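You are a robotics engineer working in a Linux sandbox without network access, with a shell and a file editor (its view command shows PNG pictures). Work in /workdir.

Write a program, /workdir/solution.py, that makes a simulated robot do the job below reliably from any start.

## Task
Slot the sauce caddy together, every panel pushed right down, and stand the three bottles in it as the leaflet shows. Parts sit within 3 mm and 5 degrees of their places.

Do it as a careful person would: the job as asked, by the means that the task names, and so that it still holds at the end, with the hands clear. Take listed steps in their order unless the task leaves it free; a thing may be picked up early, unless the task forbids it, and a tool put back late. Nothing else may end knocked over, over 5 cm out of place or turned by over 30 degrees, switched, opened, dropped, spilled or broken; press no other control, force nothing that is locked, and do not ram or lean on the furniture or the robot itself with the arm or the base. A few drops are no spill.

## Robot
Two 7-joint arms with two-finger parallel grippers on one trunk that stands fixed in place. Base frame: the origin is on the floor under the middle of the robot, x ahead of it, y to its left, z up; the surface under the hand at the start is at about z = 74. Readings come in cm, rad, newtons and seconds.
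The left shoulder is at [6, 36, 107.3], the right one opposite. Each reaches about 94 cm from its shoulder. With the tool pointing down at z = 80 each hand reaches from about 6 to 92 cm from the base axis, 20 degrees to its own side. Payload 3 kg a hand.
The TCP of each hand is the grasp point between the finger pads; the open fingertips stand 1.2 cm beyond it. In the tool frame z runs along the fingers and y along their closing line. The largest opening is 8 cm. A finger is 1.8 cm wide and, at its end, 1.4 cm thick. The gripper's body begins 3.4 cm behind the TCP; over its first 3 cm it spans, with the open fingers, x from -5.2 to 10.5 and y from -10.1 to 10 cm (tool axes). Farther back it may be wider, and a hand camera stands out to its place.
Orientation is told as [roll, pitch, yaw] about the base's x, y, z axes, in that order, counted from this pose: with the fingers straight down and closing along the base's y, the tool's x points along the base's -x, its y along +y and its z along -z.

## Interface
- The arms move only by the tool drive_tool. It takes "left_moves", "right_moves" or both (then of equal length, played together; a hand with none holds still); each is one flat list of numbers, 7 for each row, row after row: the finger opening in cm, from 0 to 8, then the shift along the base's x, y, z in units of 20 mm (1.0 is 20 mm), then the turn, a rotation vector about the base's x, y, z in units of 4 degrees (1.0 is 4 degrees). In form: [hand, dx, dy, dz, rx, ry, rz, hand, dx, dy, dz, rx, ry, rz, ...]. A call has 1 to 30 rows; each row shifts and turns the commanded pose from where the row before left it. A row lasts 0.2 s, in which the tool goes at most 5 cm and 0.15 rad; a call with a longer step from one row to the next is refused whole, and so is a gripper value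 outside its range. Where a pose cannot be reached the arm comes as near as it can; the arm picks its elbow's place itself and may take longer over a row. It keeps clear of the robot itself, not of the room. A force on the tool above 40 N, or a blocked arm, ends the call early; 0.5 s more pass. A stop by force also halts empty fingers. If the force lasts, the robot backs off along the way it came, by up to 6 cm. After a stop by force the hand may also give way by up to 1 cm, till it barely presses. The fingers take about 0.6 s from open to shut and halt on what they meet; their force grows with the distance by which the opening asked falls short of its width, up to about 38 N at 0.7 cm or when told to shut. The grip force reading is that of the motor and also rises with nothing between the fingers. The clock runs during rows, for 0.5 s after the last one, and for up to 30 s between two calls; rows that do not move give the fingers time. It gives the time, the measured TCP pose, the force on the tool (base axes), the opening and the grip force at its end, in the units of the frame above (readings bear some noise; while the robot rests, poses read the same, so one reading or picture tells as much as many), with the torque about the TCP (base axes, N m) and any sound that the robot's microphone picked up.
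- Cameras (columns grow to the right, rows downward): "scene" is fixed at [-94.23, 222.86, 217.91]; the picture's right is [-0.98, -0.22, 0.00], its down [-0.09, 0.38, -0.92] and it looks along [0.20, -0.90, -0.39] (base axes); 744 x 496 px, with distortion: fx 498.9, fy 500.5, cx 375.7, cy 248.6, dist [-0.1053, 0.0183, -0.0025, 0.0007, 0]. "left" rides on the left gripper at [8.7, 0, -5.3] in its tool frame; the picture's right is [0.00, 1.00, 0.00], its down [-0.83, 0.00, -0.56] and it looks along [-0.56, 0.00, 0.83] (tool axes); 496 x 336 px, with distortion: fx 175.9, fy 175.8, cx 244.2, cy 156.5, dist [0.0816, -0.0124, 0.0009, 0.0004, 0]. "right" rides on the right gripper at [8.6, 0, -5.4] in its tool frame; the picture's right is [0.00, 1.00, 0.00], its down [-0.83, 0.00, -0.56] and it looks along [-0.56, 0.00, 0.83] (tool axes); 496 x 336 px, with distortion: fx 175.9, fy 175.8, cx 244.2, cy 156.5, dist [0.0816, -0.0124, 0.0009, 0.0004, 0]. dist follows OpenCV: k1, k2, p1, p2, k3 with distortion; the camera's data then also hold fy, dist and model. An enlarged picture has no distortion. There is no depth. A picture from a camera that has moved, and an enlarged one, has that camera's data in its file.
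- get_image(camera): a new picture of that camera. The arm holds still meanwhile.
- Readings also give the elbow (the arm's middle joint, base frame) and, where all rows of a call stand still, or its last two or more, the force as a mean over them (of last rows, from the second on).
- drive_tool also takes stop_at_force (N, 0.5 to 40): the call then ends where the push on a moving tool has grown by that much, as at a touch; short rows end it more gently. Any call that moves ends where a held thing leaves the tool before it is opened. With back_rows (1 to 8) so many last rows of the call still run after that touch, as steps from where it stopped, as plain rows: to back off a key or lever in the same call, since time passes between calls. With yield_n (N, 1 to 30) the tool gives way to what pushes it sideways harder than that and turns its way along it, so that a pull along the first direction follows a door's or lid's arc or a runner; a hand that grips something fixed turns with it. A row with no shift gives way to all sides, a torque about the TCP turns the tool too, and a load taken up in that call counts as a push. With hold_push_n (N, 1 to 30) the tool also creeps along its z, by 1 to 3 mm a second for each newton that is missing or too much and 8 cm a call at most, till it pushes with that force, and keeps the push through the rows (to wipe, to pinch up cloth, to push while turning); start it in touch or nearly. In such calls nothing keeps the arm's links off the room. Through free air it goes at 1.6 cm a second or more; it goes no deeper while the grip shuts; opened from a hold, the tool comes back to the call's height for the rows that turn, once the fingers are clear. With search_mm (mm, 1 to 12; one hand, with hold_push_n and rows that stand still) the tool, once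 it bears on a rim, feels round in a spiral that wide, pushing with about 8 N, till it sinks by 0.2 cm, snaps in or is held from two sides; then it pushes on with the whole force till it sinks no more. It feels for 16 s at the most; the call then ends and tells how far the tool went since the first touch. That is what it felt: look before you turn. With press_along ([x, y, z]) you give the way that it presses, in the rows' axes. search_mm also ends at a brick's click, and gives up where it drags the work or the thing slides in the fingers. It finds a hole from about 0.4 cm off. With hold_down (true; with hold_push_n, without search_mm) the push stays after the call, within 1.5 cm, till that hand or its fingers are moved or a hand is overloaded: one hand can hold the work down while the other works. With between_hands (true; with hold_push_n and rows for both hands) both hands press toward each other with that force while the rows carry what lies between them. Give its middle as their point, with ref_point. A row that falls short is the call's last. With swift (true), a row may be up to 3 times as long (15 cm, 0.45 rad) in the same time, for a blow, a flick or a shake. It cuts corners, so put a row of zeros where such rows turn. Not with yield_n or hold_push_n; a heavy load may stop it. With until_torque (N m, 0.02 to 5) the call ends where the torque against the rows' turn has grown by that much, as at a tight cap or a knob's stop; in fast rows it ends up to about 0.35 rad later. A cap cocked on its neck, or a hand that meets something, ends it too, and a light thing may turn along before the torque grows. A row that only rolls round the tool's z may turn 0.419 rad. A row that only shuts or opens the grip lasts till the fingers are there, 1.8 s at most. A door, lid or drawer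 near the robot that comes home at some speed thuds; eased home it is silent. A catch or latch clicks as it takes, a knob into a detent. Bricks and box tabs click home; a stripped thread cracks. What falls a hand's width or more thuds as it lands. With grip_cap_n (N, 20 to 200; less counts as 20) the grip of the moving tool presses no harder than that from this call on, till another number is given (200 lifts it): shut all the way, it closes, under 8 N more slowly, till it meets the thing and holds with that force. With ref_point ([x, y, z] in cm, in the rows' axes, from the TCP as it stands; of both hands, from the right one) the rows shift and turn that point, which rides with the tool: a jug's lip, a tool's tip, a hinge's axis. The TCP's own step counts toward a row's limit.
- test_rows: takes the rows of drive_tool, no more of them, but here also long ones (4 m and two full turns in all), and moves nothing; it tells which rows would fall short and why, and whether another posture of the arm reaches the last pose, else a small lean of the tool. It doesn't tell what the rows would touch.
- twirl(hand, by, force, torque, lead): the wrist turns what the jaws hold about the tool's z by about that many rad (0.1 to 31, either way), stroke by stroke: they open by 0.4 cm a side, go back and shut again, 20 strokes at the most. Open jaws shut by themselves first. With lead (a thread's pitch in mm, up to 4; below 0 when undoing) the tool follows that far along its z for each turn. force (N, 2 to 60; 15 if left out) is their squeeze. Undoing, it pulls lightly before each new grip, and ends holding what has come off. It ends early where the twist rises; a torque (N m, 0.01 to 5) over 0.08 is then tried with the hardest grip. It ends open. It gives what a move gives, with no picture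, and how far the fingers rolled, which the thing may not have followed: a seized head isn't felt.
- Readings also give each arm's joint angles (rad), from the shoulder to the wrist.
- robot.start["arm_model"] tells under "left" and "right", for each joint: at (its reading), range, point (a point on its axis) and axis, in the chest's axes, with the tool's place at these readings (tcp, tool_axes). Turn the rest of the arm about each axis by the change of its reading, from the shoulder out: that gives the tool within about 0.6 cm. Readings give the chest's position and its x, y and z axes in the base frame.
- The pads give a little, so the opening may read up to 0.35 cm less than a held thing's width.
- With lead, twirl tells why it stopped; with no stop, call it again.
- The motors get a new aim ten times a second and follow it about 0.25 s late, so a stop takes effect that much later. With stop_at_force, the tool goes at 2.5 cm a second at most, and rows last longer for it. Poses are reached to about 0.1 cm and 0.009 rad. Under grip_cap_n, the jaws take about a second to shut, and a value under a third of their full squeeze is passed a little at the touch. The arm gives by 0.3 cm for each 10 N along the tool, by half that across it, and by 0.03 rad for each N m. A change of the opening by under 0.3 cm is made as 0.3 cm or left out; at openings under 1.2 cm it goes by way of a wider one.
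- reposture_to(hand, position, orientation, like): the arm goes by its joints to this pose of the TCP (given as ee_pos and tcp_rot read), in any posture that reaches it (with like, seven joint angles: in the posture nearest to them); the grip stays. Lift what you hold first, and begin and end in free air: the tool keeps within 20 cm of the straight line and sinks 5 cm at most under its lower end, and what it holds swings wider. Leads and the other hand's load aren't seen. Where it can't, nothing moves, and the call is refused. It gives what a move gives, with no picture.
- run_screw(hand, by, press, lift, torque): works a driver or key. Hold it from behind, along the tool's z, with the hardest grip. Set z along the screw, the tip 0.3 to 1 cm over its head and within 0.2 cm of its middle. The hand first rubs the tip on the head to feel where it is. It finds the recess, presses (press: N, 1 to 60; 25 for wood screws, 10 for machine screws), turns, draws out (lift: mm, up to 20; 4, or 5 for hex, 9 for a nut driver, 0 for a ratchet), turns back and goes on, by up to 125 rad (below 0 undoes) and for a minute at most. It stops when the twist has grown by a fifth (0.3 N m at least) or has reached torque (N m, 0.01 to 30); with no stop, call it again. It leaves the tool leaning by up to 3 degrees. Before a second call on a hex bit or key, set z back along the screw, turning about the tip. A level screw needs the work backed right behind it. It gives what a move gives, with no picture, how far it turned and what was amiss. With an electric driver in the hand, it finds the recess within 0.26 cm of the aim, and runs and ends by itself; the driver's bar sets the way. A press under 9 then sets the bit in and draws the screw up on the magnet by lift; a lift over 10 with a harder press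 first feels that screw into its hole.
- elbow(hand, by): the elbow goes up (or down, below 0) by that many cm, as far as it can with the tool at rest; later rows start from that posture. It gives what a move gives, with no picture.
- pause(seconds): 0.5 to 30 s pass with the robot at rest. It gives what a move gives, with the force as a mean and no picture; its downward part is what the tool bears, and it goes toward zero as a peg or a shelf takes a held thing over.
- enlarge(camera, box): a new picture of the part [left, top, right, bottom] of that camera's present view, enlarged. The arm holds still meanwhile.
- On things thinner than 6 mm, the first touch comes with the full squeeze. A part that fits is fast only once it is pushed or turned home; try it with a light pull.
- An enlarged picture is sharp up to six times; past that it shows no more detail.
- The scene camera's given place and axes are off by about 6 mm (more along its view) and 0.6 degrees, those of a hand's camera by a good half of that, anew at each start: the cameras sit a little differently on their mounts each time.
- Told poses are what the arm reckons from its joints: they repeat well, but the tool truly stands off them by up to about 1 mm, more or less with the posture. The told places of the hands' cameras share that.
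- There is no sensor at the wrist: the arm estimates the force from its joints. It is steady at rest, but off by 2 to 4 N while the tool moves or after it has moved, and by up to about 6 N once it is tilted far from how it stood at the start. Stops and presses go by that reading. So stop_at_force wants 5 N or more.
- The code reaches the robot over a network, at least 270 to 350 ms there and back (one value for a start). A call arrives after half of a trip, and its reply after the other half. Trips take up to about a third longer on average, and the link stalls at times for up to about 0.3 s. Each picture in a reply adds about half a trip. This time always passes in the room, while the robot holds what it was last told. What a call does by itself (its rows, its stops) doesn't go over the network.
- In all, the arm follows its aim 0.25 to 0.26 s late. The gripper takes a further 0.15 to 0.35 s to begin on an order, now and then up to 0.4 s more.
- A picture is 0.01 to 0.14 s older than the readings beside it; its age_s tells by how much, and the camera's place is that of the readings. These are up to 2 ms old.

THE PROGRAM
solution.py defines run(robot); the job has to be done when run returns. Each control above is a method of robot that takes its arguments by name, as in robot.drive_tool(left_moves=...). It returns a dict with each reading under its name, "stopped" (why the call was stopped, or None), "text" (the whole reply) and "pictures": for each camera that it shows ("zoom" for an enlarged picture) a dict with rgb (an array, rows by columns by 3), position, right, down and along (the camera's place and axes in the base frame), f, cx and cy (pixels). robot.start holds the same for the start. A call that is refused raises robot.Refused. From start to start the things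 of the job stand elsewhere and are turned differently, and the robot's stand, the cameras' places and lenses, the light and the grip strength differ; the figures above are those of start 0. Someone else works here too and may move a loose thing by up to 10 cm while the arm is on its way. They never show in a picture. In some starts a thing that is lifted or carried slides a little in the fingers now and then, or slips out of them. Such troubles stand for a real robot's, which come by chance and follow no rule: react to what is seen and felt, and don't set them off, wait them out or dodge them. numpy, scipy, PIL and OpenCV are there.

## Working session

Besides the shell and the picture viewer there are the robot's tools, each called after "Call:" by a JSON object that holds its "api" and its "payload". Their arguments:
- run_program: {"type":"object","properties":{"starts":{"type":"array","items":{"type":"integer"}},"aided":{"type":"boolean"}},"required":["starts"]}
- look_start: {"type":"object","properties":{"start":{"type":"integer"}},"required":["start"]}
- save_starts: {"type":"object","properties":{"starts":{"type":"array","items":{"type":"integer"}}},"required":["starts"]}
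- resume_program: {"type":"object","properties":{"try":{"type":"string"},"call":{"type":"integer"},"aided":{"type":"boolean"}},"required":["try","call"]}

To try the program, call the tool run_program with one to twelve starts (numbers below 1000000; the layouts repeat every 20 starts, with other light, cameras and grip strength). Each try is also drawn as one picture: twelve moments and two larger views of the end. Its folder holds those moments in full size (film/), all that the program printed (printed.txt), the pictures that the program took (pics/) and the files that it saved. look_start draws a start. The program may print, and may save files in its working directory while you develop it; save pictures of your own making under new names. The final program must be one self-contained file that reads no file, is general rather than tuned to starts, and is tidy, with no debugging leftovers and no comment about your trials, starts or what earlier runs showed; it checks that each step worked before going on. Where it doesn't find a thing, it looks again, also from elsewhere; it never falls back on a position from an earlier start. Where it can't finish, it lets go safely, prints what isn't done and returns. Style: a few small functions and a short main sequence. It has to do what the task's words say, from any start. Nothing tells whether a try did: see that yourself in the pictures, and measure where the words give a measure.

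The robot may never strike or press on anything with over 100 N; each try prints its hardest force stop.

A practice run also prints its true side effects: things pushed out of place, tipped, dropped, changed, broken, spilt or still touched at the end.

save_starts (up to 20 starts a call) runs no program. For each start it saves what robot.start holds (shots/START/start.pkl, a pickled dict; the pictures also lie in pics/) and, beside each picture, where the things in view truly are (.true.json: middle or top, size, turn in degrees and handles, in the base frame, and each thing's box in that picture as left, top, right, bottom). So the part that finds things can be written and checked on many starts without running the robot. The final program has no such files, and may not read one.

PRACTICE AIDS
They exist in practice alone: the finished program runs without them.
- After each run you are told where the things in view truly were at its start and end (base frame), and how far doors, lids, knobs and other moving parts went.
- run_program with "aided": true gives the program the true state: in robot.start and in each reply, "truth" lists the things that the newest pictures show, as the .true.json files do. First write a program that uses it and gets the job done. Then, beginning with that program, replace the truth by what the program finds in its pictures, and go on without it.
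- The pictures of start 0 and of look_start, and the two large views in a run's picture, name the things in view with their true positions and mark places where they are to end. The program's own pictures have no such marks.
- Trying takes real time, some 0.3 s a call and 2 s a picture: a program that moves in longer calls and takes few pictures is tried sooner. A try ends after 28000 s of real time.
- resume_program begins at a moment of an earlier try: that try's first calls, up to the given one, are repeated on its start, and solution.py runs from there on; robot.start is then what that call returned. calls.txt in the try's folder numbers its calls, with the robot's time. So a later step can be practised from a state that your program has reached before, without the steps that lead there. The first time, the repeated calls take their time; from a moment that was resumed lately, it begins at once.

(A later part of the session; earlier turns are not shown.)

```bash
cd /workdir && ls && cat build.sh && cat dev/hook.py && wc -l src/*.py && cat dev/x_resume.py | head -50
```

```text
build.sh
dev
pics
runs
shots
solution.py
src
start0
#!/bin/bash
# build.sh dev [extra] | final
cd /workdir
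if [ "$1" = final ]; then cat src/*.py | grep -v '#dbg$' > solution.py
else cat src/*.py dev/hook.py $2 > solution.py; fi
python3 -c "import runpy; runpy.run_path('/workdir/solution.py')" && wc -l solution.py


# ======================= development harness (not part of the final program)
import pickle as _pk, time as _tm, traceback as _tb
np.set_printoptions(precision=2, suppress=True, linewidth=220)
_LOG = None; _PICS = []; _TRUE = {}; _CLK = [0]; _N = [0]
def dbg(*a):
    global _LOG
    if _LOG is None: _LOG = open("log.txt", "w")
    print("%d|%.0f" % (_N[0], _CLK[0]), *[six(x) if isinstance(x, np.ndarray) and x.shape == (4, 4) else round(float(x), 2) if isinstance(x, (float, np.floating)) else x for x in a], file=_LOG, flush=True)
def _things(r):
    t = r.get("truth")
    return [] if not t else t["things"] if isinstance(t, dict) else t
def true(part, T):
    """offset of the true centre from the estimate, and the true tilt"""
    if not _PICS: return None
    c = apply(T, [(0, 0, {CROSS: 2.25, RAIL: 2.8, HANDLE: 6.6, BOTTLE: 7.25}[part.shape])])[0]
    L = [t for t in _PICS[-1]["truth"] if t["name"] == part.name]
    if not L: return None
    t = min(L, key=lambda t: norm(c - t["centre"]))
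    return "%s t%s" % (np.array(t["centre"]) - c, t["tilt"])
class _Rec:
    def __init__(s, robot):
        s._r = robot; s.start = robot.start; s.Refused = robot.Refused; s.st = {}
        s._note(robot.start)
    def _note(s, r):
        s.st.update({k: v for k, v in r.items() if k not in ("pictures", "text", "arm_model", "truth")})
        _CLK[0] = s.st.get("clock", 0)
    def __getattr__(s, name):
        f = getattr(s._r, name)
        def call(**kw):
            r = _slip(s, name, f, kw) if _DROP else None
            r = r or f(**kw); _N[0] += 1
            if name == "test_rows":
                if "every row is in reach" not in r: dbg("  test_rows:", r["text"][:230].replace("\n", " "))
                return r
            s._note(r)
            if name == "get_image":
                p = dict(r["pictures"][kw["camera"]]); p.update(hand=kw["camera"], st=dict(s.st), truth=_things(r), tag="c%d" % _N[0], state=state() if _B and all(a.mounts for a in _B[0].arms.values()) else None)
                _PICS.append(p); dbg("  pic", len(_PICS) - 1, kw["camera"])
            else:
                for h in ("left", "right"):
                    if h + "_moves" in kw or kw.get("hand") == h:
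                        extra = {k: v for k, v in kw.items() if not k.endswith("_moves")}
                        dbg("  ", name[:5], h[0], len(kw.get(h + "_moves", [])) // 7, extra or "", np.array(r[h + "_ee_pos"]), np.degrees(r[h + "_tcp_rot"])[::-1], "F", r[h + "_wrist_force"], "w", r[h + "_grip_width"], r[h + "_gripper_force"], ("STOP " + str(r["stopped"])[:90]) if r["stopped"] else "", [(k, v) for k, v in r.items() if "sound" in k or "heard" in k] or "")
            return r
        return call
_DROP = {}; _B = []
def _slip(rec, name, f, kw):
    """practice only: let the held thing go after it was carried a chosen distance"""
    if name != "drive_tool" or not _B: return
    for h, arm in _B[0].arms.items():
        if h + "_moves" in kw and arm.part and _B[0].parts.index(arm.part) == _DROP["part"] and "stop_at_force" not in kw:
            rows = np.array(kw[h + "_moves"]).reshape(-1, 7)
            if rows[0, 0] > 0: return
            gone = np.cumsum(norm(rows[:, 1:4], axis=1) * 2)
            if gone[-1] < _DROP["at"]: _DROP["at"] -= gone[-1]; return
            k = int(np.argmax(gone >= _DROP["at"])); rows = rows[:k + 2].copy(); rows[max(0, k - 1):, 0] = arm.part.width + 0.5
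            f(**{h + "_moves": rows.ravel().tolist()}); r = f(**{h + "_moves": [0.0] * 21})
            r["stopped"] = "induced slip"; _DROP.clear(); dbg("INDUCED", np.array(r[h + "_ee_pos"])); return r
_init = Bench.__init__
def _init2(s, robot): _init(s, robot); _B.append(s)
Bench.__init__ = _init2
def state():
    b = _B[0]
    return dict(floor=b.floor, table=b.table, leaflet=[T for _, T in b.leaflet], parts=[dict(name=p.name, pose=p.pose, placed=p.placed, seat=p.seat) for p in b.parts],
                arms={h: dict(camera_error=a.camera_error, wood=a.wood, mount=a.mount, origin=a.origin, aim=a.aim) for h, a in b.arms.items()})
def _seed(robot): return np.random.default_rng(int(robot.start["pictures"]["left"]["rgb"].astype(np.int64).sum()))
_run = run
_SETUP = []
def run(robot):
    t = _tm.time(); c = _tm.process_time()
    try:
        for f in _SETUP: f(robot)
        _run(_Rec(robot))
    except Exception:
        dbg(_tb.format_exc()); print(_tb.format_exc()[-600:])
    finally:
        _pk.dump(_PICS, open("log.pkl", "wb"))
        dbg("real %.0f s cpu %.0f s" % (_tm.time() - t, _tm.process_time() - c))
  247 src/a_geometry.py
  136 src/b1_view.py
  136 src/b2_search.py
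  119 src/c_arm.py
  232 src/d_bench.py
  165 src/e_plan.py
  344 src/f_work.py
 1379 total

import base64
_S0, _S1 = _pk.loads(base64.b64decode("gASVQBgAAAAAAAB9lCiMBWZsb29ylIwWbnVtcHkuX2NvcmUubXVsdGlhcnJheZSMDF9yZWNvbnN0cnVjdJSTlIwFbnVtcHmUjAduZGFycmF5lJOUSwCFlEMBYpSHlFKUKEsBSwRLBIaUaAWMBWR0eXBllJOUjAJmOJSJiIeUUpQoSwOMATyUTk5OSv////9K/////0sAdJRiiUOAGAxFPDU3wj8yex6In6zvPwAAAAAAAAAAs7+WyivZTEAyex6In6zvvxgMRTw1N8I/AAAAAAAAAIAJsIjtXLEGQAAAAAAAAACAAAAAAAAAAAAAAAAAAADwP0O/hnyerVJAAAAAAAAAAAAAAAAAAAAAAAAAAAAAAAAAAAAAAAAA8D+UdJRijAV0YWJsZZRoAowGc2NhbGFylJOUaA6MAmY4lImIh5RSlChLA2gSTk5OSv////9K/////0sAdJRiQwh28rmv0YBSQJSGlFKUjAdsZWFmbGV0lF2UaARoB0sAhZRoCYeUUpQoSwFLBEsEhpRoEYlDgOYQSB+sI8e/LrRJj9dz6z+XgsrJZsjePyzgIb+IvVNAUZMeyhB4778jhyCCVTbDvxRbHnbxFbq/6C9DRVx0E0DowRrHhi2PvzDLWdlwc9+/vBEYJoHd6z9tUgkNb4lSQAAAAAAAAAAAAAAAAAAAAAAAAAAAAAAAAAAAAAAAAPA/lHSUYmGMBXBhcnRzlF2UKH2UKIwEbmFtZZSMDWRpdmlkZXIgcGFuZWyUjARwb3NllGgEaAdLAIWUaAmHlFKUKEsBSwRLBIaUaBGJQ4CWqoIPsv3vP4G8VTl2SZi/AAAAAAAAAABa/gT9ZfBHQIS8VTl2SZg/kqqCD7L97z8AAAAAAAAAADkHgmvi8z9AAAAAAAAAAAAAAAAAAAAAAP///////+8/dvK5r9EAU0AAAAAAAAAAAAAAAAAAAAAAAAAAAAAAAAAAAAAAAADwP5R0lGKMBnBsYWNlZJSJjARzZWF0lGgEaAdLAIWUaAmHlFKUKEsBSwRLBIaUaBGJQ4AAAAAAAACwPAAAAAAAAPC/AAAAAAAAAAAzMzMzMzMLQAAAAAAAAPA/AAAAAAAAsDwAAAAAAAAAAAAAAAAAAAAAAAAAAAAAAAAAAAAAAAAAAAAAAAAAAPA/ZmZmZmZm5j8AAAAAAAAAAAAAAAAAAAAAAAAAAAAAAAAAAAAAAADwP5R0lGJ1fZQoaCtoLGgtaARoB0sAhZRoCYeUUpQoSwFLBEsEhpRoEYlDgBqjWxFb/e8/Rd+g2AwEmr8AAAAAAAAAAJrtGRQq/kdAQ9+g2AwEmj8do1sRW/3vPwAAAAAAAAAAKtP0WmZeO0AAAAAAAAAAAAAAAAAAAAAAAAAAAAAA8D928rmv0QBTQAAAAAAAAAAAAAAAAAAAAAAAAAAAAAAAAAAAAAAAAPA/lHSUYmg0iWg1aARoB0sAhZRoCYeUUpQoSwFLBEsEhpRoEYlDgAAAAAAAALA8AAAAAAAA8L8AAAAAAAAAADMzMzMzMwvAAAAAAAAA8D8AAAAAAACwPAAAAAAAAAAAAAAAAAAAAAAAAAAAAAAAAAAAAAAAAAAAAAAAAAAA8D9mZmZmZmbmPwAAAAAAAAAAAAAAAAAAAAAAAAAAAAAAAAAAAAAAAPA/lHSUYnV9lChoK4wJZW5kIHBhbmVslGgtaARoB0sAhZRoCYeUUpQoSwFLBEsEhpRoEYlDgNePnQQ0/u8/lOSx/C1ylb8AAAAAAAAAAO0+5MTc10dAlOSx/C1ylT/Vj50ENP7vPwAAAAAAAAAAYO5gNqGXREAAAAAAAAAAAAAAAAAAAAAA/v//////7z918rmv0QBTQAAAAAAAAAAAAAAAAAAAAAAAAAAAAAAAAAAAAAAAAPA/lHSUYmg0iWg1aARoB0sAhZRoCYeUUpQoSwFLBEsEhpRoEYlDgAAAAAAAALA8AAAAAAAA8L8AAAAAAAAAAGZmZmZmZiRAAAAAAAAA8D8AAAAAAACwPAAAAAAAAAAAAAAAAAAAAAAAAAAAAAAAAAAAAAAAAAAAAAAAAAAA8D9mZmZmZmbmPwAAAAAAAAAAAAAAAAAAAAAAAAAAAAAAAAAAAAAAAPA/lHSUYnV9lChoK2hKaC1oBGgHSwCFlGgJh5RSlChLAUsESwSGlGgRiUOA+ZJ2epP97z+LGGHKjuiYvwAAAAAAAAAA++wiTcLlR0CLGGHKjuiYP/OSdnqT/e8/AAAAAAAAAACXj6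/iEUlCQAAAAAAAAAAAAAAAAAAAAAD////////vP3byua/RAFNAAAAAAAAAAAAAAAAAAAAAAAAAAAAAAAAAAAAAAAAA8D+UdJRiaDSJaDVoBGgHSwCFlGgJh5RSlChLAUsESwSGlGgRiUOAAAAAAAAAsDwAAAAAAADwvwAAAAAAAAAAZmZmZmZmJMAAAAAAAADwPwAAAAAAALA8AAAAAAAAAAAAAAAAAAAAAAAAAAAAAAAAAAAAAAAAAAAAAAAAAADwP2ZmZmZmZuY/AAAAAAAAAAAAAAAAAAAAAAAAAAAAAAAAAAAAAAAA8D+UdJRidX2UKGgrjAxoYW5kbGUgcGFuZWyUaC1oBGgHSwCFlGgJh5RSlChLAUsESwSGlGgRiUOAPojj+wKnqj+vVE+s5PTvvwAAAAAAAAAAT4XnCNSMT0CtVE+s5PTvPzuI4/sCp6o/AAAAAAAAAACrncQwfKY6wAAAAAAAAAAAAAAAAAAAAAD////////vP9m6gzuzs1JAAAAAAAAAAAAAAAAAAAAAAAAAAAAAAAAAAAAAAAAA8D+UdJRiaDSJaDVoBGgHSwCFlGgJh5RSlChLAUsESwSGlGgRiUOAAAAAAAAA8D8AAAAAAAAAAAAAAAAAAAAAAAAAAAAAAAAAAAAAAAAAAAAAAAAAAPA/AAAAAAAAAAAAAAAAAAAAAAAAAAAAAAAAAAAAAAAAAAAAAAAAAADwP2ZmZmZmZuY/AAAAAAAAAAAAAAAAAAAAAAAAAAAAAAAAAAAAAAAA8D+UdJRidX2UKGgrjAlzaWRlIHJhaWyUaC1oBGgHSwCFlGgJh5RSlChLAUsESwSGlGgRiUOAWlDwzs9Sqj9nRn12KvXvvwAAAAAAAAAArsRzUV6OSEBlRn12KvXvP1ZQ8M7PUqo/AAAAAAAAAABHuzOr1+s5wAAAAAAAAAAAAAAAAAAAAAAAAAAAAADwP9m6gzuzs1JAAAAAAAAAAAAAAAAAAAAAAAAAAAAAAAAAAAAAAAAA8D+UdJRiaDSJaDVoBGgHSwCFlGgJh5RSlChLAUsESwSGlGgRiUOAAAAAAAAA8D8AAAAAAAAAAAAAAAAAAAAAAAAAAAAAAAAAAAAAAAAAAAAAAAAAAPA/AAAAAAAAAADNzMzMzMwYQAAAAAAAAAAAAAAAAAAAAAAAAAAAAADwP2ZmZmZmZuY/AAAAAAAAAAAAAAAAAAAAAAAAAAAAAAAAAAAAAAAA8D+UdJRidX2UKGgraHNoLWgEaAdLAIWUaAmHlFKUKEsBSwRLBIaUaBGJQ4DTrfFU6xqpP7vRbWgl9u+/AAAAAAAAAABoBDdYko9LQLvRbWgl9u8/0q3xVOsaqT8AAAAAAAAAAPCuvzu2PjrAAAAAAAAAAAAAAAAAAAAAAP///////+8/2bqDO7OzUkAAAAAAAAAAAAAAAAAAAAAAAAAAAAAAAAAAAAAAAADwP5R0lGJoNIloNWgEaAdLAIWUaAmHlFKUKEsBSwRLBIaUaBGJQ4AAAAAAAADwPwAAAAAAAAAAAAAAAAAAAAAAAAAAAAAAAAAAAAAAAAAAAAAAAAAA8D8AAAAAAAAAAM3MzMzMzBjAAAAAAAAAAAAAAAAAAAAAAAAAAAAAAPA/ZmZmZmZm5j8AAAAAAAAAAAAAAAAAAAAAAAAAAAAAAAAAAAAAAADwP5R0lGJ1fZQoaCuMDmtldGNodXAgYm90dGxllGgtaARoB0sAhZRoCYeUUpQoSwFLBEsEhpRoEYlDgAAAAAAAAPA/AAAAAAAAAAAAAAAAAAAAANc2U3F5Z1BAAAAAAAAAAAAAAAAAAADwPwAAAAAAAAAAruTrfQ4gO0AAAAAAAAAAAAAAAAAAAAAAAAAAAAAA8D8hUa/NrrlSQAAAAAAAAAAAAAAAAAAAAAAAAAAAAAAAAAAAAAAAAPA/lHSUYmg0iWg1aARoB0sAhZRoCYeUUpQoSwFLBEsEhpRoEYlDgAAAAAAAAPA/AAAAAAAAAAAAAAAAAAAAADMzMzMzMxvAAAAAAAAAAAAAAAAAAADwPwAAAAAAAAAAzczMzMzMCMAAAAAAAAAAAAAAAAAAAAAAAAAAAAAA8D9mZmZmZmbmPwAAAAAAAAAAAAAAAAAAAAAAAAAAAAAAAAAAAAAAAPA/lHSUYnV9lChoK4wObXVzdGFyZCBib3R0bGWUaC1oBGgHSwCFlGgJh5RSlChLAUsESwSGlGgRiUOAAAAAAAAA8D8AAAAAAAAAAAAAAAAAAAAAh0co1cEFUUAAAAAAAAAAAAAAAAAAAPA/AAAAAAAAAABWMejC5rFGQAAAAAAAAAAAAAAAAAAAAAAAAAAAAADwP1qxpl5mvFJAAAAAAAAAAAAAAAAAAAAAAAAAAAAAAAAAAAAAAAAA8D+UdJ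RiaDSJaDVoBGgHSwCFlGgJh5RSlChLAUsESwSGlGgRiUOAAAAAAAAA8D8AAAAAAAAAAAAAAAAAAAAAAAAAAAAAAAAAAAAAAAAAAAAAAAAAAPA/AAAAAAAAAADNzMzMzMwIwAAAAAAAAAAAAAAAAAAAAAAAAAAAAADwP2ZmZmZmZuY/AAAAAAAAAAAAAAAAAAAAAAAAAAAAAAAAAAAAAAAA8D+UdJRidX2UKGgrjBFtYXlvbm5haXNlIGJvdHRsZZRoLWgEaAdLAIWUaAmHlFKUKEsBSwRLBIaUaBGJQ4AAAAAAAADwPwAAAAAAAAAAAAAAAAAAAADUTmYyKlZQQAAAAAAAAAAAAAAAAAAA8D8AAAAAAAAAAOy1qLyPV0FAAAAAAAAAAAAAAAAAAAAAAAAAAAAAAPA//lka4XfDUkAAAAAAAAAAAAAAAAAAAAAAAAAAAAAAAAAAAAAAAADwP5R0lGJoNIloNWgEaAdLAIWUaAmHlFKUKEsBSwRLBIaUaBGJQ4AAAAAAAADwPwAAAAAAAAAAAAAAAAAAAAAzMzMzMzMbQAAAAAAAAAAAAAAAAAAA8D8AAAAAAAAAAM3MzMzMzAjAAAAAAAAAAAAAAAAAAAAAAAAAAAAAAPA/ZmZmZmZm5j8AAAAAAAAAAAAAAAAAAAAAAAAAAAAAAAAAAAAAAADwP5R0lGJ1ZYwEYXJtc5R9lCiMBGxlZnSUfZQojAxjYW1lcmFfZXJyb3KUaARoB0sAhZRoCYeUUpQoSwFLBEsEhpRoEYlDgAv0fCbk/+8/W9d0cG25cL/qRDYVccJpv6J+jAIQ7tA/zX6ynVeycD/PJQ246f/vP9MJayCloWG/I8TEo4C9wT9mcFwgzdRpP+vt4Da0hmE/JkxNxvD/7z9i4bllHpzZPwAAAAAAAAAAAAAAAAAAAAAAAAAAAAAAAAAAAAAAAPA/lHSUYowEd29vZJRoBGgHSwCFlGgJh5RSlChLAUsChZRoEYlDEAAAAKDpR8o/AAAAgPEF0b+UdJRijAVtb3VudJRoBGgHSwCFlGgJh5RSlChLAUsESwSGlGgRiUOAgDzCDh4kQj/oSyladXTqP2q6pJn5AOI/ojGvyMqJIcCe5oiV/f/vP8DJYBLShlS/AKp21XsUTD+Ak56yIMOsPwDCIzLhJ1c/4nL7PvcA4j9N3z3PdHTqv4g+Dg90VBVAAAAAAAAAAAAAAAAAAAAAAAAAAAAAAAAAAAAAAAAA8D+UdJRijAZvcmlnaW6UTowDYWltlGgEaAdLAIWUaAmHlFKUKEsBSwRLBIaUaBGJQ4CWqoIPsv3vP4G8VTl2SZi/AAAAAAAAAABa/gT9ZfBHQIS8VTl2SZg/kqqCD7L97z8AAAAAAAAAADkHgmvi8z9AAAAAAAAAAAAAAAAAAAAAAP///////+8/Q7+GfJ4tV0AAAAAAAAAAAAAAAAAAAAAAAAAAAAAAAAAAAAAAAADwP5R0lGJ1jAVyaWdodJR9lChou2gEaAdLAIWUaAmHlFKUKEsBSwRLBIaUaBGJQ4B9+JI36v/vPwsBVr7C+We/X55HM3SfbD90W6sWU8m+P1Gb0ogYImg/ABPXCdf/7z+PkhYTBpR2vyc/64UhPsE/X5ueVHp9bL9Ddcq/wZ52Pxa9Y1bT/+8//pNgZPUK1b8AAAAAAAAAAAAAAAAAAAAAAAAAAAAAAAAAAAAAAADwP5R0lGJowmgEaAdLAIWUaAmHlFKUKEsBSwKFlGgRiUMQAAAAoNr0wj8AAACAR//Nv5R0lGJoyWgEaAdLAIWUaAmHlFKUKEsBSwRLBIaUaBGJQ4CA1Jkg71hJP65ALSCbd+o/Kn85LVj84T+WsNsWyEwhwK4rtz3+/+8/wNUJZlsMVL8AcNi+YtA7PwAvB+WnRqK/AGswnPoEUT+mJ+N/VvzhP/r06qebd+q/sFwtbgVfFUAAAAAAAAAAAAAAAAAAAAAAAAAAAAAAAAAAAAAAAADwP5R0lGJo0E5o0WgEaAdLAIWUaAmHlFKUKEsBSwRLBIaUaBGJQ4AAAAAAAADwPwAAAAAAAAAAAAAAAAAAAAAAAAAAAABCQAAAAAAAAAAAAAAAAAAA8D8AAAAAAAAAAAAAAAAAAEnAAAAAAAAAAAAAAAAAAAAAAAAAAAAAAPA/PyHqoRn6WkAAAAAAAAAAAAAAAAAAAAAAAAAAAAAAAAAAAAAAAADwP5R0lGJ1dXV9lChoAWgEaAdLAIWUaAmHlFKUKEsBSwRLBIaUaBGJQ4CyfeBC8XjCP2NXJFM+qu8/AAAAAAAAAABQWNEvK9dMQGBXJFM+qu+/tH3gQvF4wj8AAAAAAAAAAK7fwcBo2AZAAAAAAAAAAAAAAAAAAAAAAP///////+8/pdXWClKuUkAAAAAAAA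AAAAAAAAAAAAAAAAAAAAAAAAAAAAAAAADwP5R0lGJoFmgfaCBdlGgkYWgoXZQofZQoaCtoLGgtTmg0iGg1aDh1fZQoaCtoLGgtTmg0iWg1aEV1fZQoaCtoSmgtaE1oNIloNWhTdX2UKGgraEpoLWhaaDSJaDVoYHV9lChoK2hlaC1oaGg0iWg1aG51fZQoaCtoc2gtaHZoNIloNWh8dX2UKGgraHNoLWiDaDSJaDVoiXV9lChoK2iOaC1okWg0iWg1aJd1fZQoaCtonGgtaJ9oNIloNWildX2UKGgraKpoLWitaDSJaDVos3VlaLd9lChouX2UKGi7aL5owmjFaMloBGgHSwCFlGgJh5RSlChLAUsESwSGlGgRiUOAgPNhO1nlRj+/YxFr2nTqP4ipm71kAOI/yHGDoP6EIcALpv1O+//vP0AgM6mi3Vu/APthiYOaVD8AH4XrUbiuPwCdc2vlWmA/At4+QmAA4j8fwCAI2XTqv7DxN13FWRVAAAAAAAAAAAAAAAAAAAAAAAAAAAAAAAAAAAAAAAAA8D+UdJRiaNBoBGgHSwCFlGgJh5RSlChLAUsESwSGlGgRiUOAhb3TiwP/7z+hbNlv0caPvwAAAAAAAAAAgp6RhHUBSECdbNlv0caPP4a904sD/+8/AAAAAAAAAABFJRS99og7QAAAAAAAAAAAAAAAAAAAAAD+///////vP3byua/RAFNAAAAAAAAAAAAAAAAAAAAAAAAAAAAAAAAAAAAAAAAA8D+UdJRiaNFoBGgHSwCFlGgJh5RSlChLAUsESwSGlGgRiUOA9guKdKjj1T8bLVJC9hHuvwAAAAAAAAAAPQrXo3CdTEAbLVJC9hHuP/YLinSo49U/AAAAAAAAAADMzMzMzMwAQAAAAAAAAAAAAAAAAAAAAAD////////vP3byua/RAFhAAAAAAAAAAAAAAAAAAAAAAAAAAAAAAAAAAAAAAAAA8D+UdJRidWjYfZQoaLto3GjCaOJoyWgEaAdLAIWUaAmHlFKUKEsBSwRLBIaUaBGJQ4CA1Jkg71hJP65ALSCbd+o/Kn85LVj84T+WsNsWyEwhwK4rtz3+/+8/wNUJZlsMVL8AcNi+YtA7PwAvB+WnRqK/AGswnPoEUT+mJ+N/VvzhP/r06qebd+q/sFwtbgVfFUAAAAAAAAAAAAAAAAAAAAAAAAAAAAAAAAAAAAAAAADwP5R0lGJo0E5o0WjudXV1hpQu"))
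def _run(robot):
    b = Bench(robot); st = _S1; b.floor = st["floor"]; b.table = st["table"]; b.leaflet = [(LEAFLET, T) for T in st["leaflet"]]
    for p, q, q0 in zip(b.parts, st["parts"], _S0["parts"]):
        p.pose = q["pose"]; p.placed = p.done = q["placed"]
        if q0["pose"] is not None and p.shape in RACKS: b.racks.append((RACKS[p.shape], pose(*q0["pose"][:2, 3], b.table + 0.9, six(q0["pose"])[3])))
        if q0["pose"] is not None and upright(q0["pose"]): p.stood = q0["pose"]
    for h, a in b.arms.items(): s = st["arms"][h]; a.camera_error = s["camera_error"]; a.wood = s["wood"]; a.mounts = [six(s["mount"])] * 9
    for p in b.missing(): p.lost_at = b.arms[p.side].measured[:2, 3]
    for p in [p for p in b.parts if not p.placed][:1]:
        dbg("=====", p.name); persist(b, p)
    clear_hands(b)
```

```bash
cd /workdir && cat src/a_geometry.py src/c_arm.py
```

```text
"""Slot the sauce caddy together and stand the three bottles in it.

Lengths are in cm, angles in degrees, poses are 4 x 4 matrices. A hand's frame has its origin at
the TCP, z pointing back into the wrist, y along the closing line and the camera on its -x side.
A panel's frame has x along it and z up from the edge it stands on; a bottle's z is its axis.
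"""
import itertools
from collections import namedtuple

import cv2
import numpy as np
from numpy.linalg import inv, norm
from scipy.optimize import least_squares
from scipy.spatial import cKDTree
from scipy.spatial.transform import Rotation


# ---------------------------------------------------------------- poses and shapes

def pose(x=0.0, y=0.0, z=0.0, yaw=0.0, pitch=0.0, roll=0.0):
    return poses(np.array([[x, y, z, yaw, pitch, roll]], float))[0]


def poses(rows):
    """One pose for each row of x, y, z, yaw, pitch, roll."""
    out = np.tile(np.eye(4), (len(rows), 1, 1))
    out[:, :3, :3] = Rotation.from_euler("ZYX", rows[:, 3:], degrees=True).as_matrix()
    out[:, :3, 3] = rows[:, :3]
    return out


def apply(T, points):
    return np.asarray(points) @ np.swapaxes(T[..., :3, :3], -1, -2) + T[..., None, :3, 3]


def six(T):
    """The x, y, z, yaw, pitch and roll of a pose."""
    return np.r_[T[:3, 3], np.degrees([np.arctan2(T[1, 0], T[0, 0]), -np.arcsin(np.clip(T[2, 0], -1, 1)),
                                       np.arctan2(T[2, 1], T[2, 2])])]


def apart(A, B):
    """The distance and the angle between two poses."""
    return norm(A[:3, 3] - B[:3, 3]), np.degrees(Rotation.from_matrix(A[:3, :3].T @ B[:3, :3]).magnitude())


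def raised(T, by):
    return pose(z=by) @ T


def backed(hand, by):
    """A hand's pose moved as nearly upward as it can go without moving along its closing line."""
    return pose(*by * unit((0, 0, 1) - hand[2, 1] * hand[:3, 1])) @ hand


def unit(vector):
    return vector / (norm(vector, axis=-1, keepdims=True) + 1e-9)


def cheapest(options):
    """The option with the least cost, which is its first item."""
    return min(options, key=lambda option: option[0], default=(np.inf, None))


def along(outline, spacing):
    """Points spread over the sides of a closed outline, and the sides' directions there."""
    points, directions = [], []
    for a, b in zip(outline, np.roll(outline, -1, axis=0)):
        n = max(1, int(norm(b - a) / spacing))
        points += [a + (b - a) * (i + 0.5) / n for i in range(n)]
        directions += [unit(b - a)] * n
    return np.array(points), np.array(directions)


class Plate:
    """A flat outline with a thickness. axes names the outline's two axes, then the third."""

    CELL, BORDER = 0.05, 3.0

    def __init__(self, outline, thickness, axes=(0, 2, 1), holes=()):
        self.loops = [np.array(loop, float) for loop in (outline, *holes)]
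        self.half, self.axes = thickness / 2, list(axes)
        self.low = self.loops[0].min(0) - self.BORDER
        self.high = self.loops[0].max(0) + self.BORDER
        inside = np.zeros(((self.high - self.low)[::-1] / self.CELL).astype(int) + 2, np.uint8)
        cv2.fillPoly(inside, [np.rint((p - self.low) / self.CELL).astype(int) for p in self.loops], 1)
        out, into = (cv2.distanceTransform(m, cv2.DIST_L2, 5) for m in (1 - inside, inside))
        self.field = (out - np.maximum(into - 1, 0)) * self.CELL

    @property
    def middle(self):
        return self.solid([(self.low + self.high) / 2], 0)[0]

    def solid(self, flat, third):
        """Coordinates in the outline's plane and across it, as points of the part's frame."""
        return np.c_[flat, np.broadcast_to(third, len(flat))][:, np.argsort(self.axes)]

    def square_sides(self, spacing):
        """Points on the outline's sides that are not slanted, and the sides' directions there."""
        flat, direction = along(self.loops[0], spacing)
        square = np.abs(direction).max(1) > 0.99
        return flat[square], direction[square]

    def flat_distance(self, flat):
        near = np.clip(flat, self.low, self.high)
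        i = np.rint((near - self.low) / self.CELL).astype(int)
        return self.field[i[..., 1], i[..., 0]] + norm(flat - near, axis=-1)

    def distance(self, points):
        """Signed distance from the surface, below zero inside."""
        a = self.flat_distance(points[..., self.axes[:2]])
        b = np.abs(points[..., self.axes[2]]) - self.half
        return np.where((a > 0) & (b > 0), np.hypot(a, b), np.maximum(a, b))

    def edges(self, eye):
        """Points on the part's edges, and the edges' directions there."""
        points, directions = [], []
        for loop in self.loops:
            flat, direction = along(loop, 0.6)
            points += [self.solid(flat, side * self.half) for side in (-1, 1)]
            points += [self.solid(loop, share * self.half) for share in (-0.5, -0.17, 0.17, 0.5)]
            directions += [self.solid(direction, 0)] * 2 + [self.solid(0 * loop, 1)] * 4
        return np.vstack(points), np.vstack(directions)

    def filling(self, spacing):
        """A grid of points through the whole part."""
        low, high = self.low + self.BORDER, self.high - self.BORDER
        flat = np.array(list(itertools.product(*map(np.arange, low, high, [spacing] * 2))))
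        flat = np.vstack([flat[self.flat_distance(flat) < 0], self.loops[0], along(self.loops[0], spacing)[0]])
        layers = np.linspace(-self.half, self.half, int(2 * self.half / spacing) + 2)
        return np.vstack([self.solid(flat, layer) for layer in layers])


class Round(Plate):
    """An outline that is mirrored about z, turned about that axis."""

    def __init__(self, outline, rims):
        super().__init__(outline, 0)
        self.rims = rims

    def distance(self, points):
        return self.flat_distance(np.stack([norm(points[..., :2], axis=-1), points[..., 2]], -1))

    def edges(self, eye):
        flat, direction = along(self.loops[0], 0.5)
        flat, direction = (a[np.abs(direction[:, 1]) > 0.9] for a in (flat, direction))
        r, slope = np.abs(flat[:, 0]), direction[:, 0] / direction[:, 1] * np.sign(flat[:, 0])
        cosine = np.clip((r + slope * (eye[2] - flat[:, 1])) / max(norm(eye[:2]), 0.01), -1, 1)
        turn = np.arctan2(eye[1], eye[0]) + np.sign(flat[:, 0]) * np.arccos(cosine)
        spoke = np.c_[np.cos(turn), np.sin(turn)]
        points = [np.c_[spoke * r[:, None], flat[:, 1]]]
        directions = [np.c_[spoke * slope[:, None], np.ones(len(r))]]
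        turn = np.radians(np.arange(0, 360, 12))
        for radius, height in self.rims:
            points.append(np.c_[radius * np.cos(turn), radius * np.sin(turn), height + 0 * turn])
            directions.append(np.c_[-np.sin(turn), np.cos(turn), 0 * turn])
        return np.vstack(points), np.vstack(directions)

    def filling(self, spacing):
        flat = self.solid(along(self.loops[0], spacing)[0], 0)
        return np.vstack([apply(pose(yaw=turn), flat) for turn in range(0, 180, 20)])


class Group:
    """Several solids (pairs of shape and pose) taken as one shape."""

    def __init__(self, solids):
        self.solids = solids

    def distance(self, points):
        return distance(self.solids, points)

    def edges(self, eye):
        each = [(T, *shape.edges(apply(inv(T), eye)[0])) for shape, T in self.solids]
        return np.vstack([apply(T, p) for T, p, _ in each]), np.vstack([d @ T[:3, :3].T for T, _, d in each])

    def filling(self, spacing):
        return np.vstack([apply(T, shape.filling(spacing)) for shape, T in self.solids])


def rectangle(u0, u1, v0, v1):
    return [(u0, v0), (u1, v0), (u1, v1), (u0, v1)]


def mirrored(half):
    return half + [(-u, v) for u, v in reversed(half) if u]


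def slot(u, mouth):
    """The corners of a bevelled slot that runs from the edge at height mouth to half height."""
    bevel = mouth + 0.3 * np.sign(PANEL_HEIGHT / 2 - mouth)
    side = [(0.59, mouth), (0.34, bevel), (0.34, PANEL_HEIGHT / 2)]
    return [(u - du, v) for du, v in side] + [(u + du, v) for du, v in reversed(side)]


# ---------------------------------------------------------------- the kit and the hands

PANEL_HEIGHT, TAB, FLOOR_THICKNESS, BOARD_THICKNESS = 5.6, 1.1, 1.4, 0.9
CAP_GRIP = 11.95
MORTISES = np.array([(x, y) for x in (-10.2, -3.4, 3.4, 10.2) for y in (-3.1, 3.1)])

FLOOR = Plate(rectangle(-12, 12, -7.8, 7.8), FLOOR_THICKNESS, (0, 1, 2),
              [rectangle(x - 0.34, x + 0.34, y - 1.24, y + 1.24) for x, y in MORTISES])
CROSS = Plate(mirrored([(1.9, 0), (1.9, -0.85), (2.15, -TAB), (4.05, -TAB), (4.3, -0.85), (4.3, 0),
                        (7.45, 0), (7.45, 5.6), *slot(6.2, 5.6)[::-1], *slot(0, 5.6)[:2:-1]]), 0.6)
LONG_FOOT = [*slot(3.4, 0), *slot(10.2, 0), (11.6, 0), (11.6, 5.6)]
RAIL = Plate(mirrored(LONG_FOOT), 0.6)
HANDLE = Plate(mirrored(LONG_FOOT + [(7.5, 5.6), (5.0, 12.6), (4.2, 13.2)]), 0.6,
               holes=[mirrored([(3.2, 8.8), (3.75, 9.35), (3.75, 10.7), (3.2, 11.25)])])
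BOTTLE = Round(mirrored([(2.1, 0), (2.4, 0.4), (2.4, 9.9), (1.93, 10.6), (1.93, 11.8), (0.52, 11.9),
                         (0.14, 14.5)]), rims=[(2.35, 0.3), (1.93, 10.65), (1.93, 11.75)])
LEAFLET = Plate(rectangle(-21, 21, 0, 30), 0.3)


def rack(posts, height, length, width):
    """The piece of board and the posts that hold one panel, with the board's top at z = 0."""
    return Group([(Plate(rectangle(-length, length, -0.1, 0), width), pose())]
                 + [(Plate(rectangle(-1, 1, 0, height), 1.8), pose(x)) for x in (-posts, posts)])


RACKS = {CROSS: rack(3.1, 2.0, 9.5, 10.2), RAIL: rack(6.8, 1.6, 12.5, 6), HANDLE: rack(6.8, 1.6, 12.5, 12)}

FINGER = Plate([(0, -1.2), (1.0, -1.2), (1.5, -0.5), (1.6, 0.8), (2.7, 2.4), (2.7, 3.6), (1.0, 3.6),
                (0.9, 1.6), (0, 1.0)], 2.0, (1, 2, 0))
PALM = [Plate(mirrored([(1.7, 3.4), (2.4, 5.0), (2.8, 7.0), (2.8, 10.5)]), 20.4),
        Plate(rectangle(2.8, 5.2, 3.7, 8.1), 3.2),
        Plate(rectangle(-5.5, 5.5, 10.5, 26), 11)]
CAMERA = Plate([(-9.2, 4.4), (-7.2, 5.8), (-2.8, 8.4), (-2.8, 9.6), (-9.2, 8.3), (-11.2, 6.8)], 3.2)
HAND_CORNERS = np.vstack([shape.filling(30) for shape in (*PALM, CAMERA)])
FINGERTIPS = np.array([(x, y, -1.2) for x in (-1, 1) for y in (-5, 5)])


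def fingers(hand, opening):
    """The two fingers of a hand at this pose, as pairs of shape and pose."""
    return [(FINGER, hand @ pose(yaw=turn) @ pose(y=opening / 2)) for turn in (0, 180)]


def body(hand):
    """The body and the camera of a hand at this pose, as pairs of shape and pose."""
    return [(shape, hand) for shape in (*PALM, CAMERA)]


def distance(solids, points):
    """Distance of the points from the nearest of the solids (pairs of shape and pose)."""
    return np.min([shape.distance(apply(inv(T), points)) for shape, T in solids], axis=0)


# ---------------------------------------------------------------- the arms

class Trouble(Exception):
    """A step did not work."""


class Arm:
    """One arm: where it was told to go, where it is, what it holds, and its camera."""

    FOLDED, STRETCHED = 23.0, 71.0

    def __init__(self, robot, side):
        self.robot, self.side, self.outward = robot, side, 1 if side == "left" else -1
        self.shoulder = np.add(robot.start["chest position"], (6, 36 * self.outward, 0))
        self.note(robot.start)
        self.aim, self.opening = self.measured, 8.0
        self.part = self.held = self.span = None
        self.camera_error, self.mounts, self.wood = np.eye(4), [], np.array([0.2, -0.28])

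    @property
    def mount(self):
        return pose(*np.median(self.mounts, axis=0))

    def note(self, reply):
        self.measured = pose(*reply[self.side + "_ee_pos"], *np.degrees(reply[self.side + "_tcp_rot"])[::-1])
        self.width = reply[self.side + "_grip_width"]

    def holds(self):
        return self.part is not None and abs(self.width - self.span) < 0.35

    def stretch(self, hand):
        """How far the wrist has to be from the shoulder for this pose of the hand."""
        x, y, z = apply(inv(hand), [self.shoulder])[0]
        return np.hypot(np.hypot(x, y) - 8.8, z - 20.7)

    def unwound(self, hand):
        """The pose as six numbers, with its yaw in the wrist's range."""
        values, middle = six(hand), -60 * self.outward
        values[3] = (values[3] - middle + 180) % 360 - 180 + middle
        return values

    def way(self, goals, step, turn):
        """Poses that lead through the goals in steps and turns of at most that size."""
        stops = [self.unwound(T) for T in goals]
        way = stops[:1]
        for a, b in zip(stops, stops[1:]):
            count = max(1, norm(b[:3] - a[:3]) / step, np.abs(b[3:] - a[3:]).sum() / turn)
            way += list(np.linspace(a, b, int(np.ceil(count)) + 1)[1:])
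        return poses(np.array(way))

    def rows(self, goals, step, turn):
        """The rows that lead from the present aim through the goals."""
        way = self.way((self.aim, *goals), step, turn)
        turns = Rotation.from_matrix(way[1:, :3, :3] @ inv(way[:-1, :3, :3])).as_rotvec(degrees=True)
        return np.c_[np.full(len(turns), self.opening), np.diff(way[:, :3, 3], axis=0) / 2, turns / 4]

    def reaches(self, *goals):
        reply = self.robot.test_rows(**{self.side + "_moves": self.rows(goals, 40, 60).ravel().tolist()})
        return "every row is in reach" in reply

    def drive(self, *goals, step=3.5, **options):
        """Go through the goals, and tell whether nothing stopped the hand."""
        rows = self.rows(goals, step, 8)
        for first in range(0, len(rows), 30):
            reply = self.robot.drive_tool(**{self.side + "_moves": rows[first:first + 30].ravel().tolist()}, **options)
            self.note(reply)
            if reply["stopped"]:
                self.aim = self.measured
                return False
        self.aim = goals[-1]
        return True

    def go(self, *goals, **options):
        """Go through free air, and make up for an end that falls wide."""
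        for _ in range(4):
            if not self.drive(*goals, **options):
                raise Trouble(f"the {self.side} hand was stopped on its way")
            shift, turn = apart(self.measured, goals[-1])
            if shift < 0.2 and turn < 0.7:
                return
            self.aim, goals = self.measured, goals[-1:]
        raise Trouble(f"the {self.side} hand does not get where it should")

    def feel(self, goal, force, step):
        """Go toward the goal till the hand bears on something; returns the way that is left."""
        self.drive(goal, step=step, stop_at_force=force)
        return apart(self.measured, goal)[0]

    def above(self, hand, height):
        """This pose, raised if need be till the hand and what it holds are above the height."""
        points = [HAND_CORNERS, FINGERTIPS] + ([apply(self.held, self.part.points)] if self.part else [])
        return raised(hand, max(0, height - apply(hand, np.vstack(points))[:, 2].min()))

    def crossing(self, goal, height):
        """The two ends of a way from here to the goal that keeps above the height."""
        ends = [self.above(T, height) for T in (self.aim, goal)]
        sag = max(self.above(T, height)[2, 3] - T[2, 3] for T in self.way(ends, 10, 10))
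        return [raised(T, sag) for T in ends]

    def travel(self, goal, height):
        """Go up to the height, across, and down to the goal."""
        self.go(*self.crossing(goal, height), goal)

    def grip(self, opening):
        self.opening = opening
        self.drive(*[self.aim] * 4)

    def release(self):
        """Open the fingers a little and draw them back."""
        self.grip(min(8, self.width + 1.2))
        self.part = None
        self.go(self.aim @ pose(z=4), step=1.5)

    def look(self):
        view = View(self.robot.get_image(camera=self.side)["pictures"][self.side], self)
        self.mounts.append(six(inv(self.measured) @ view.told))
        return view
```

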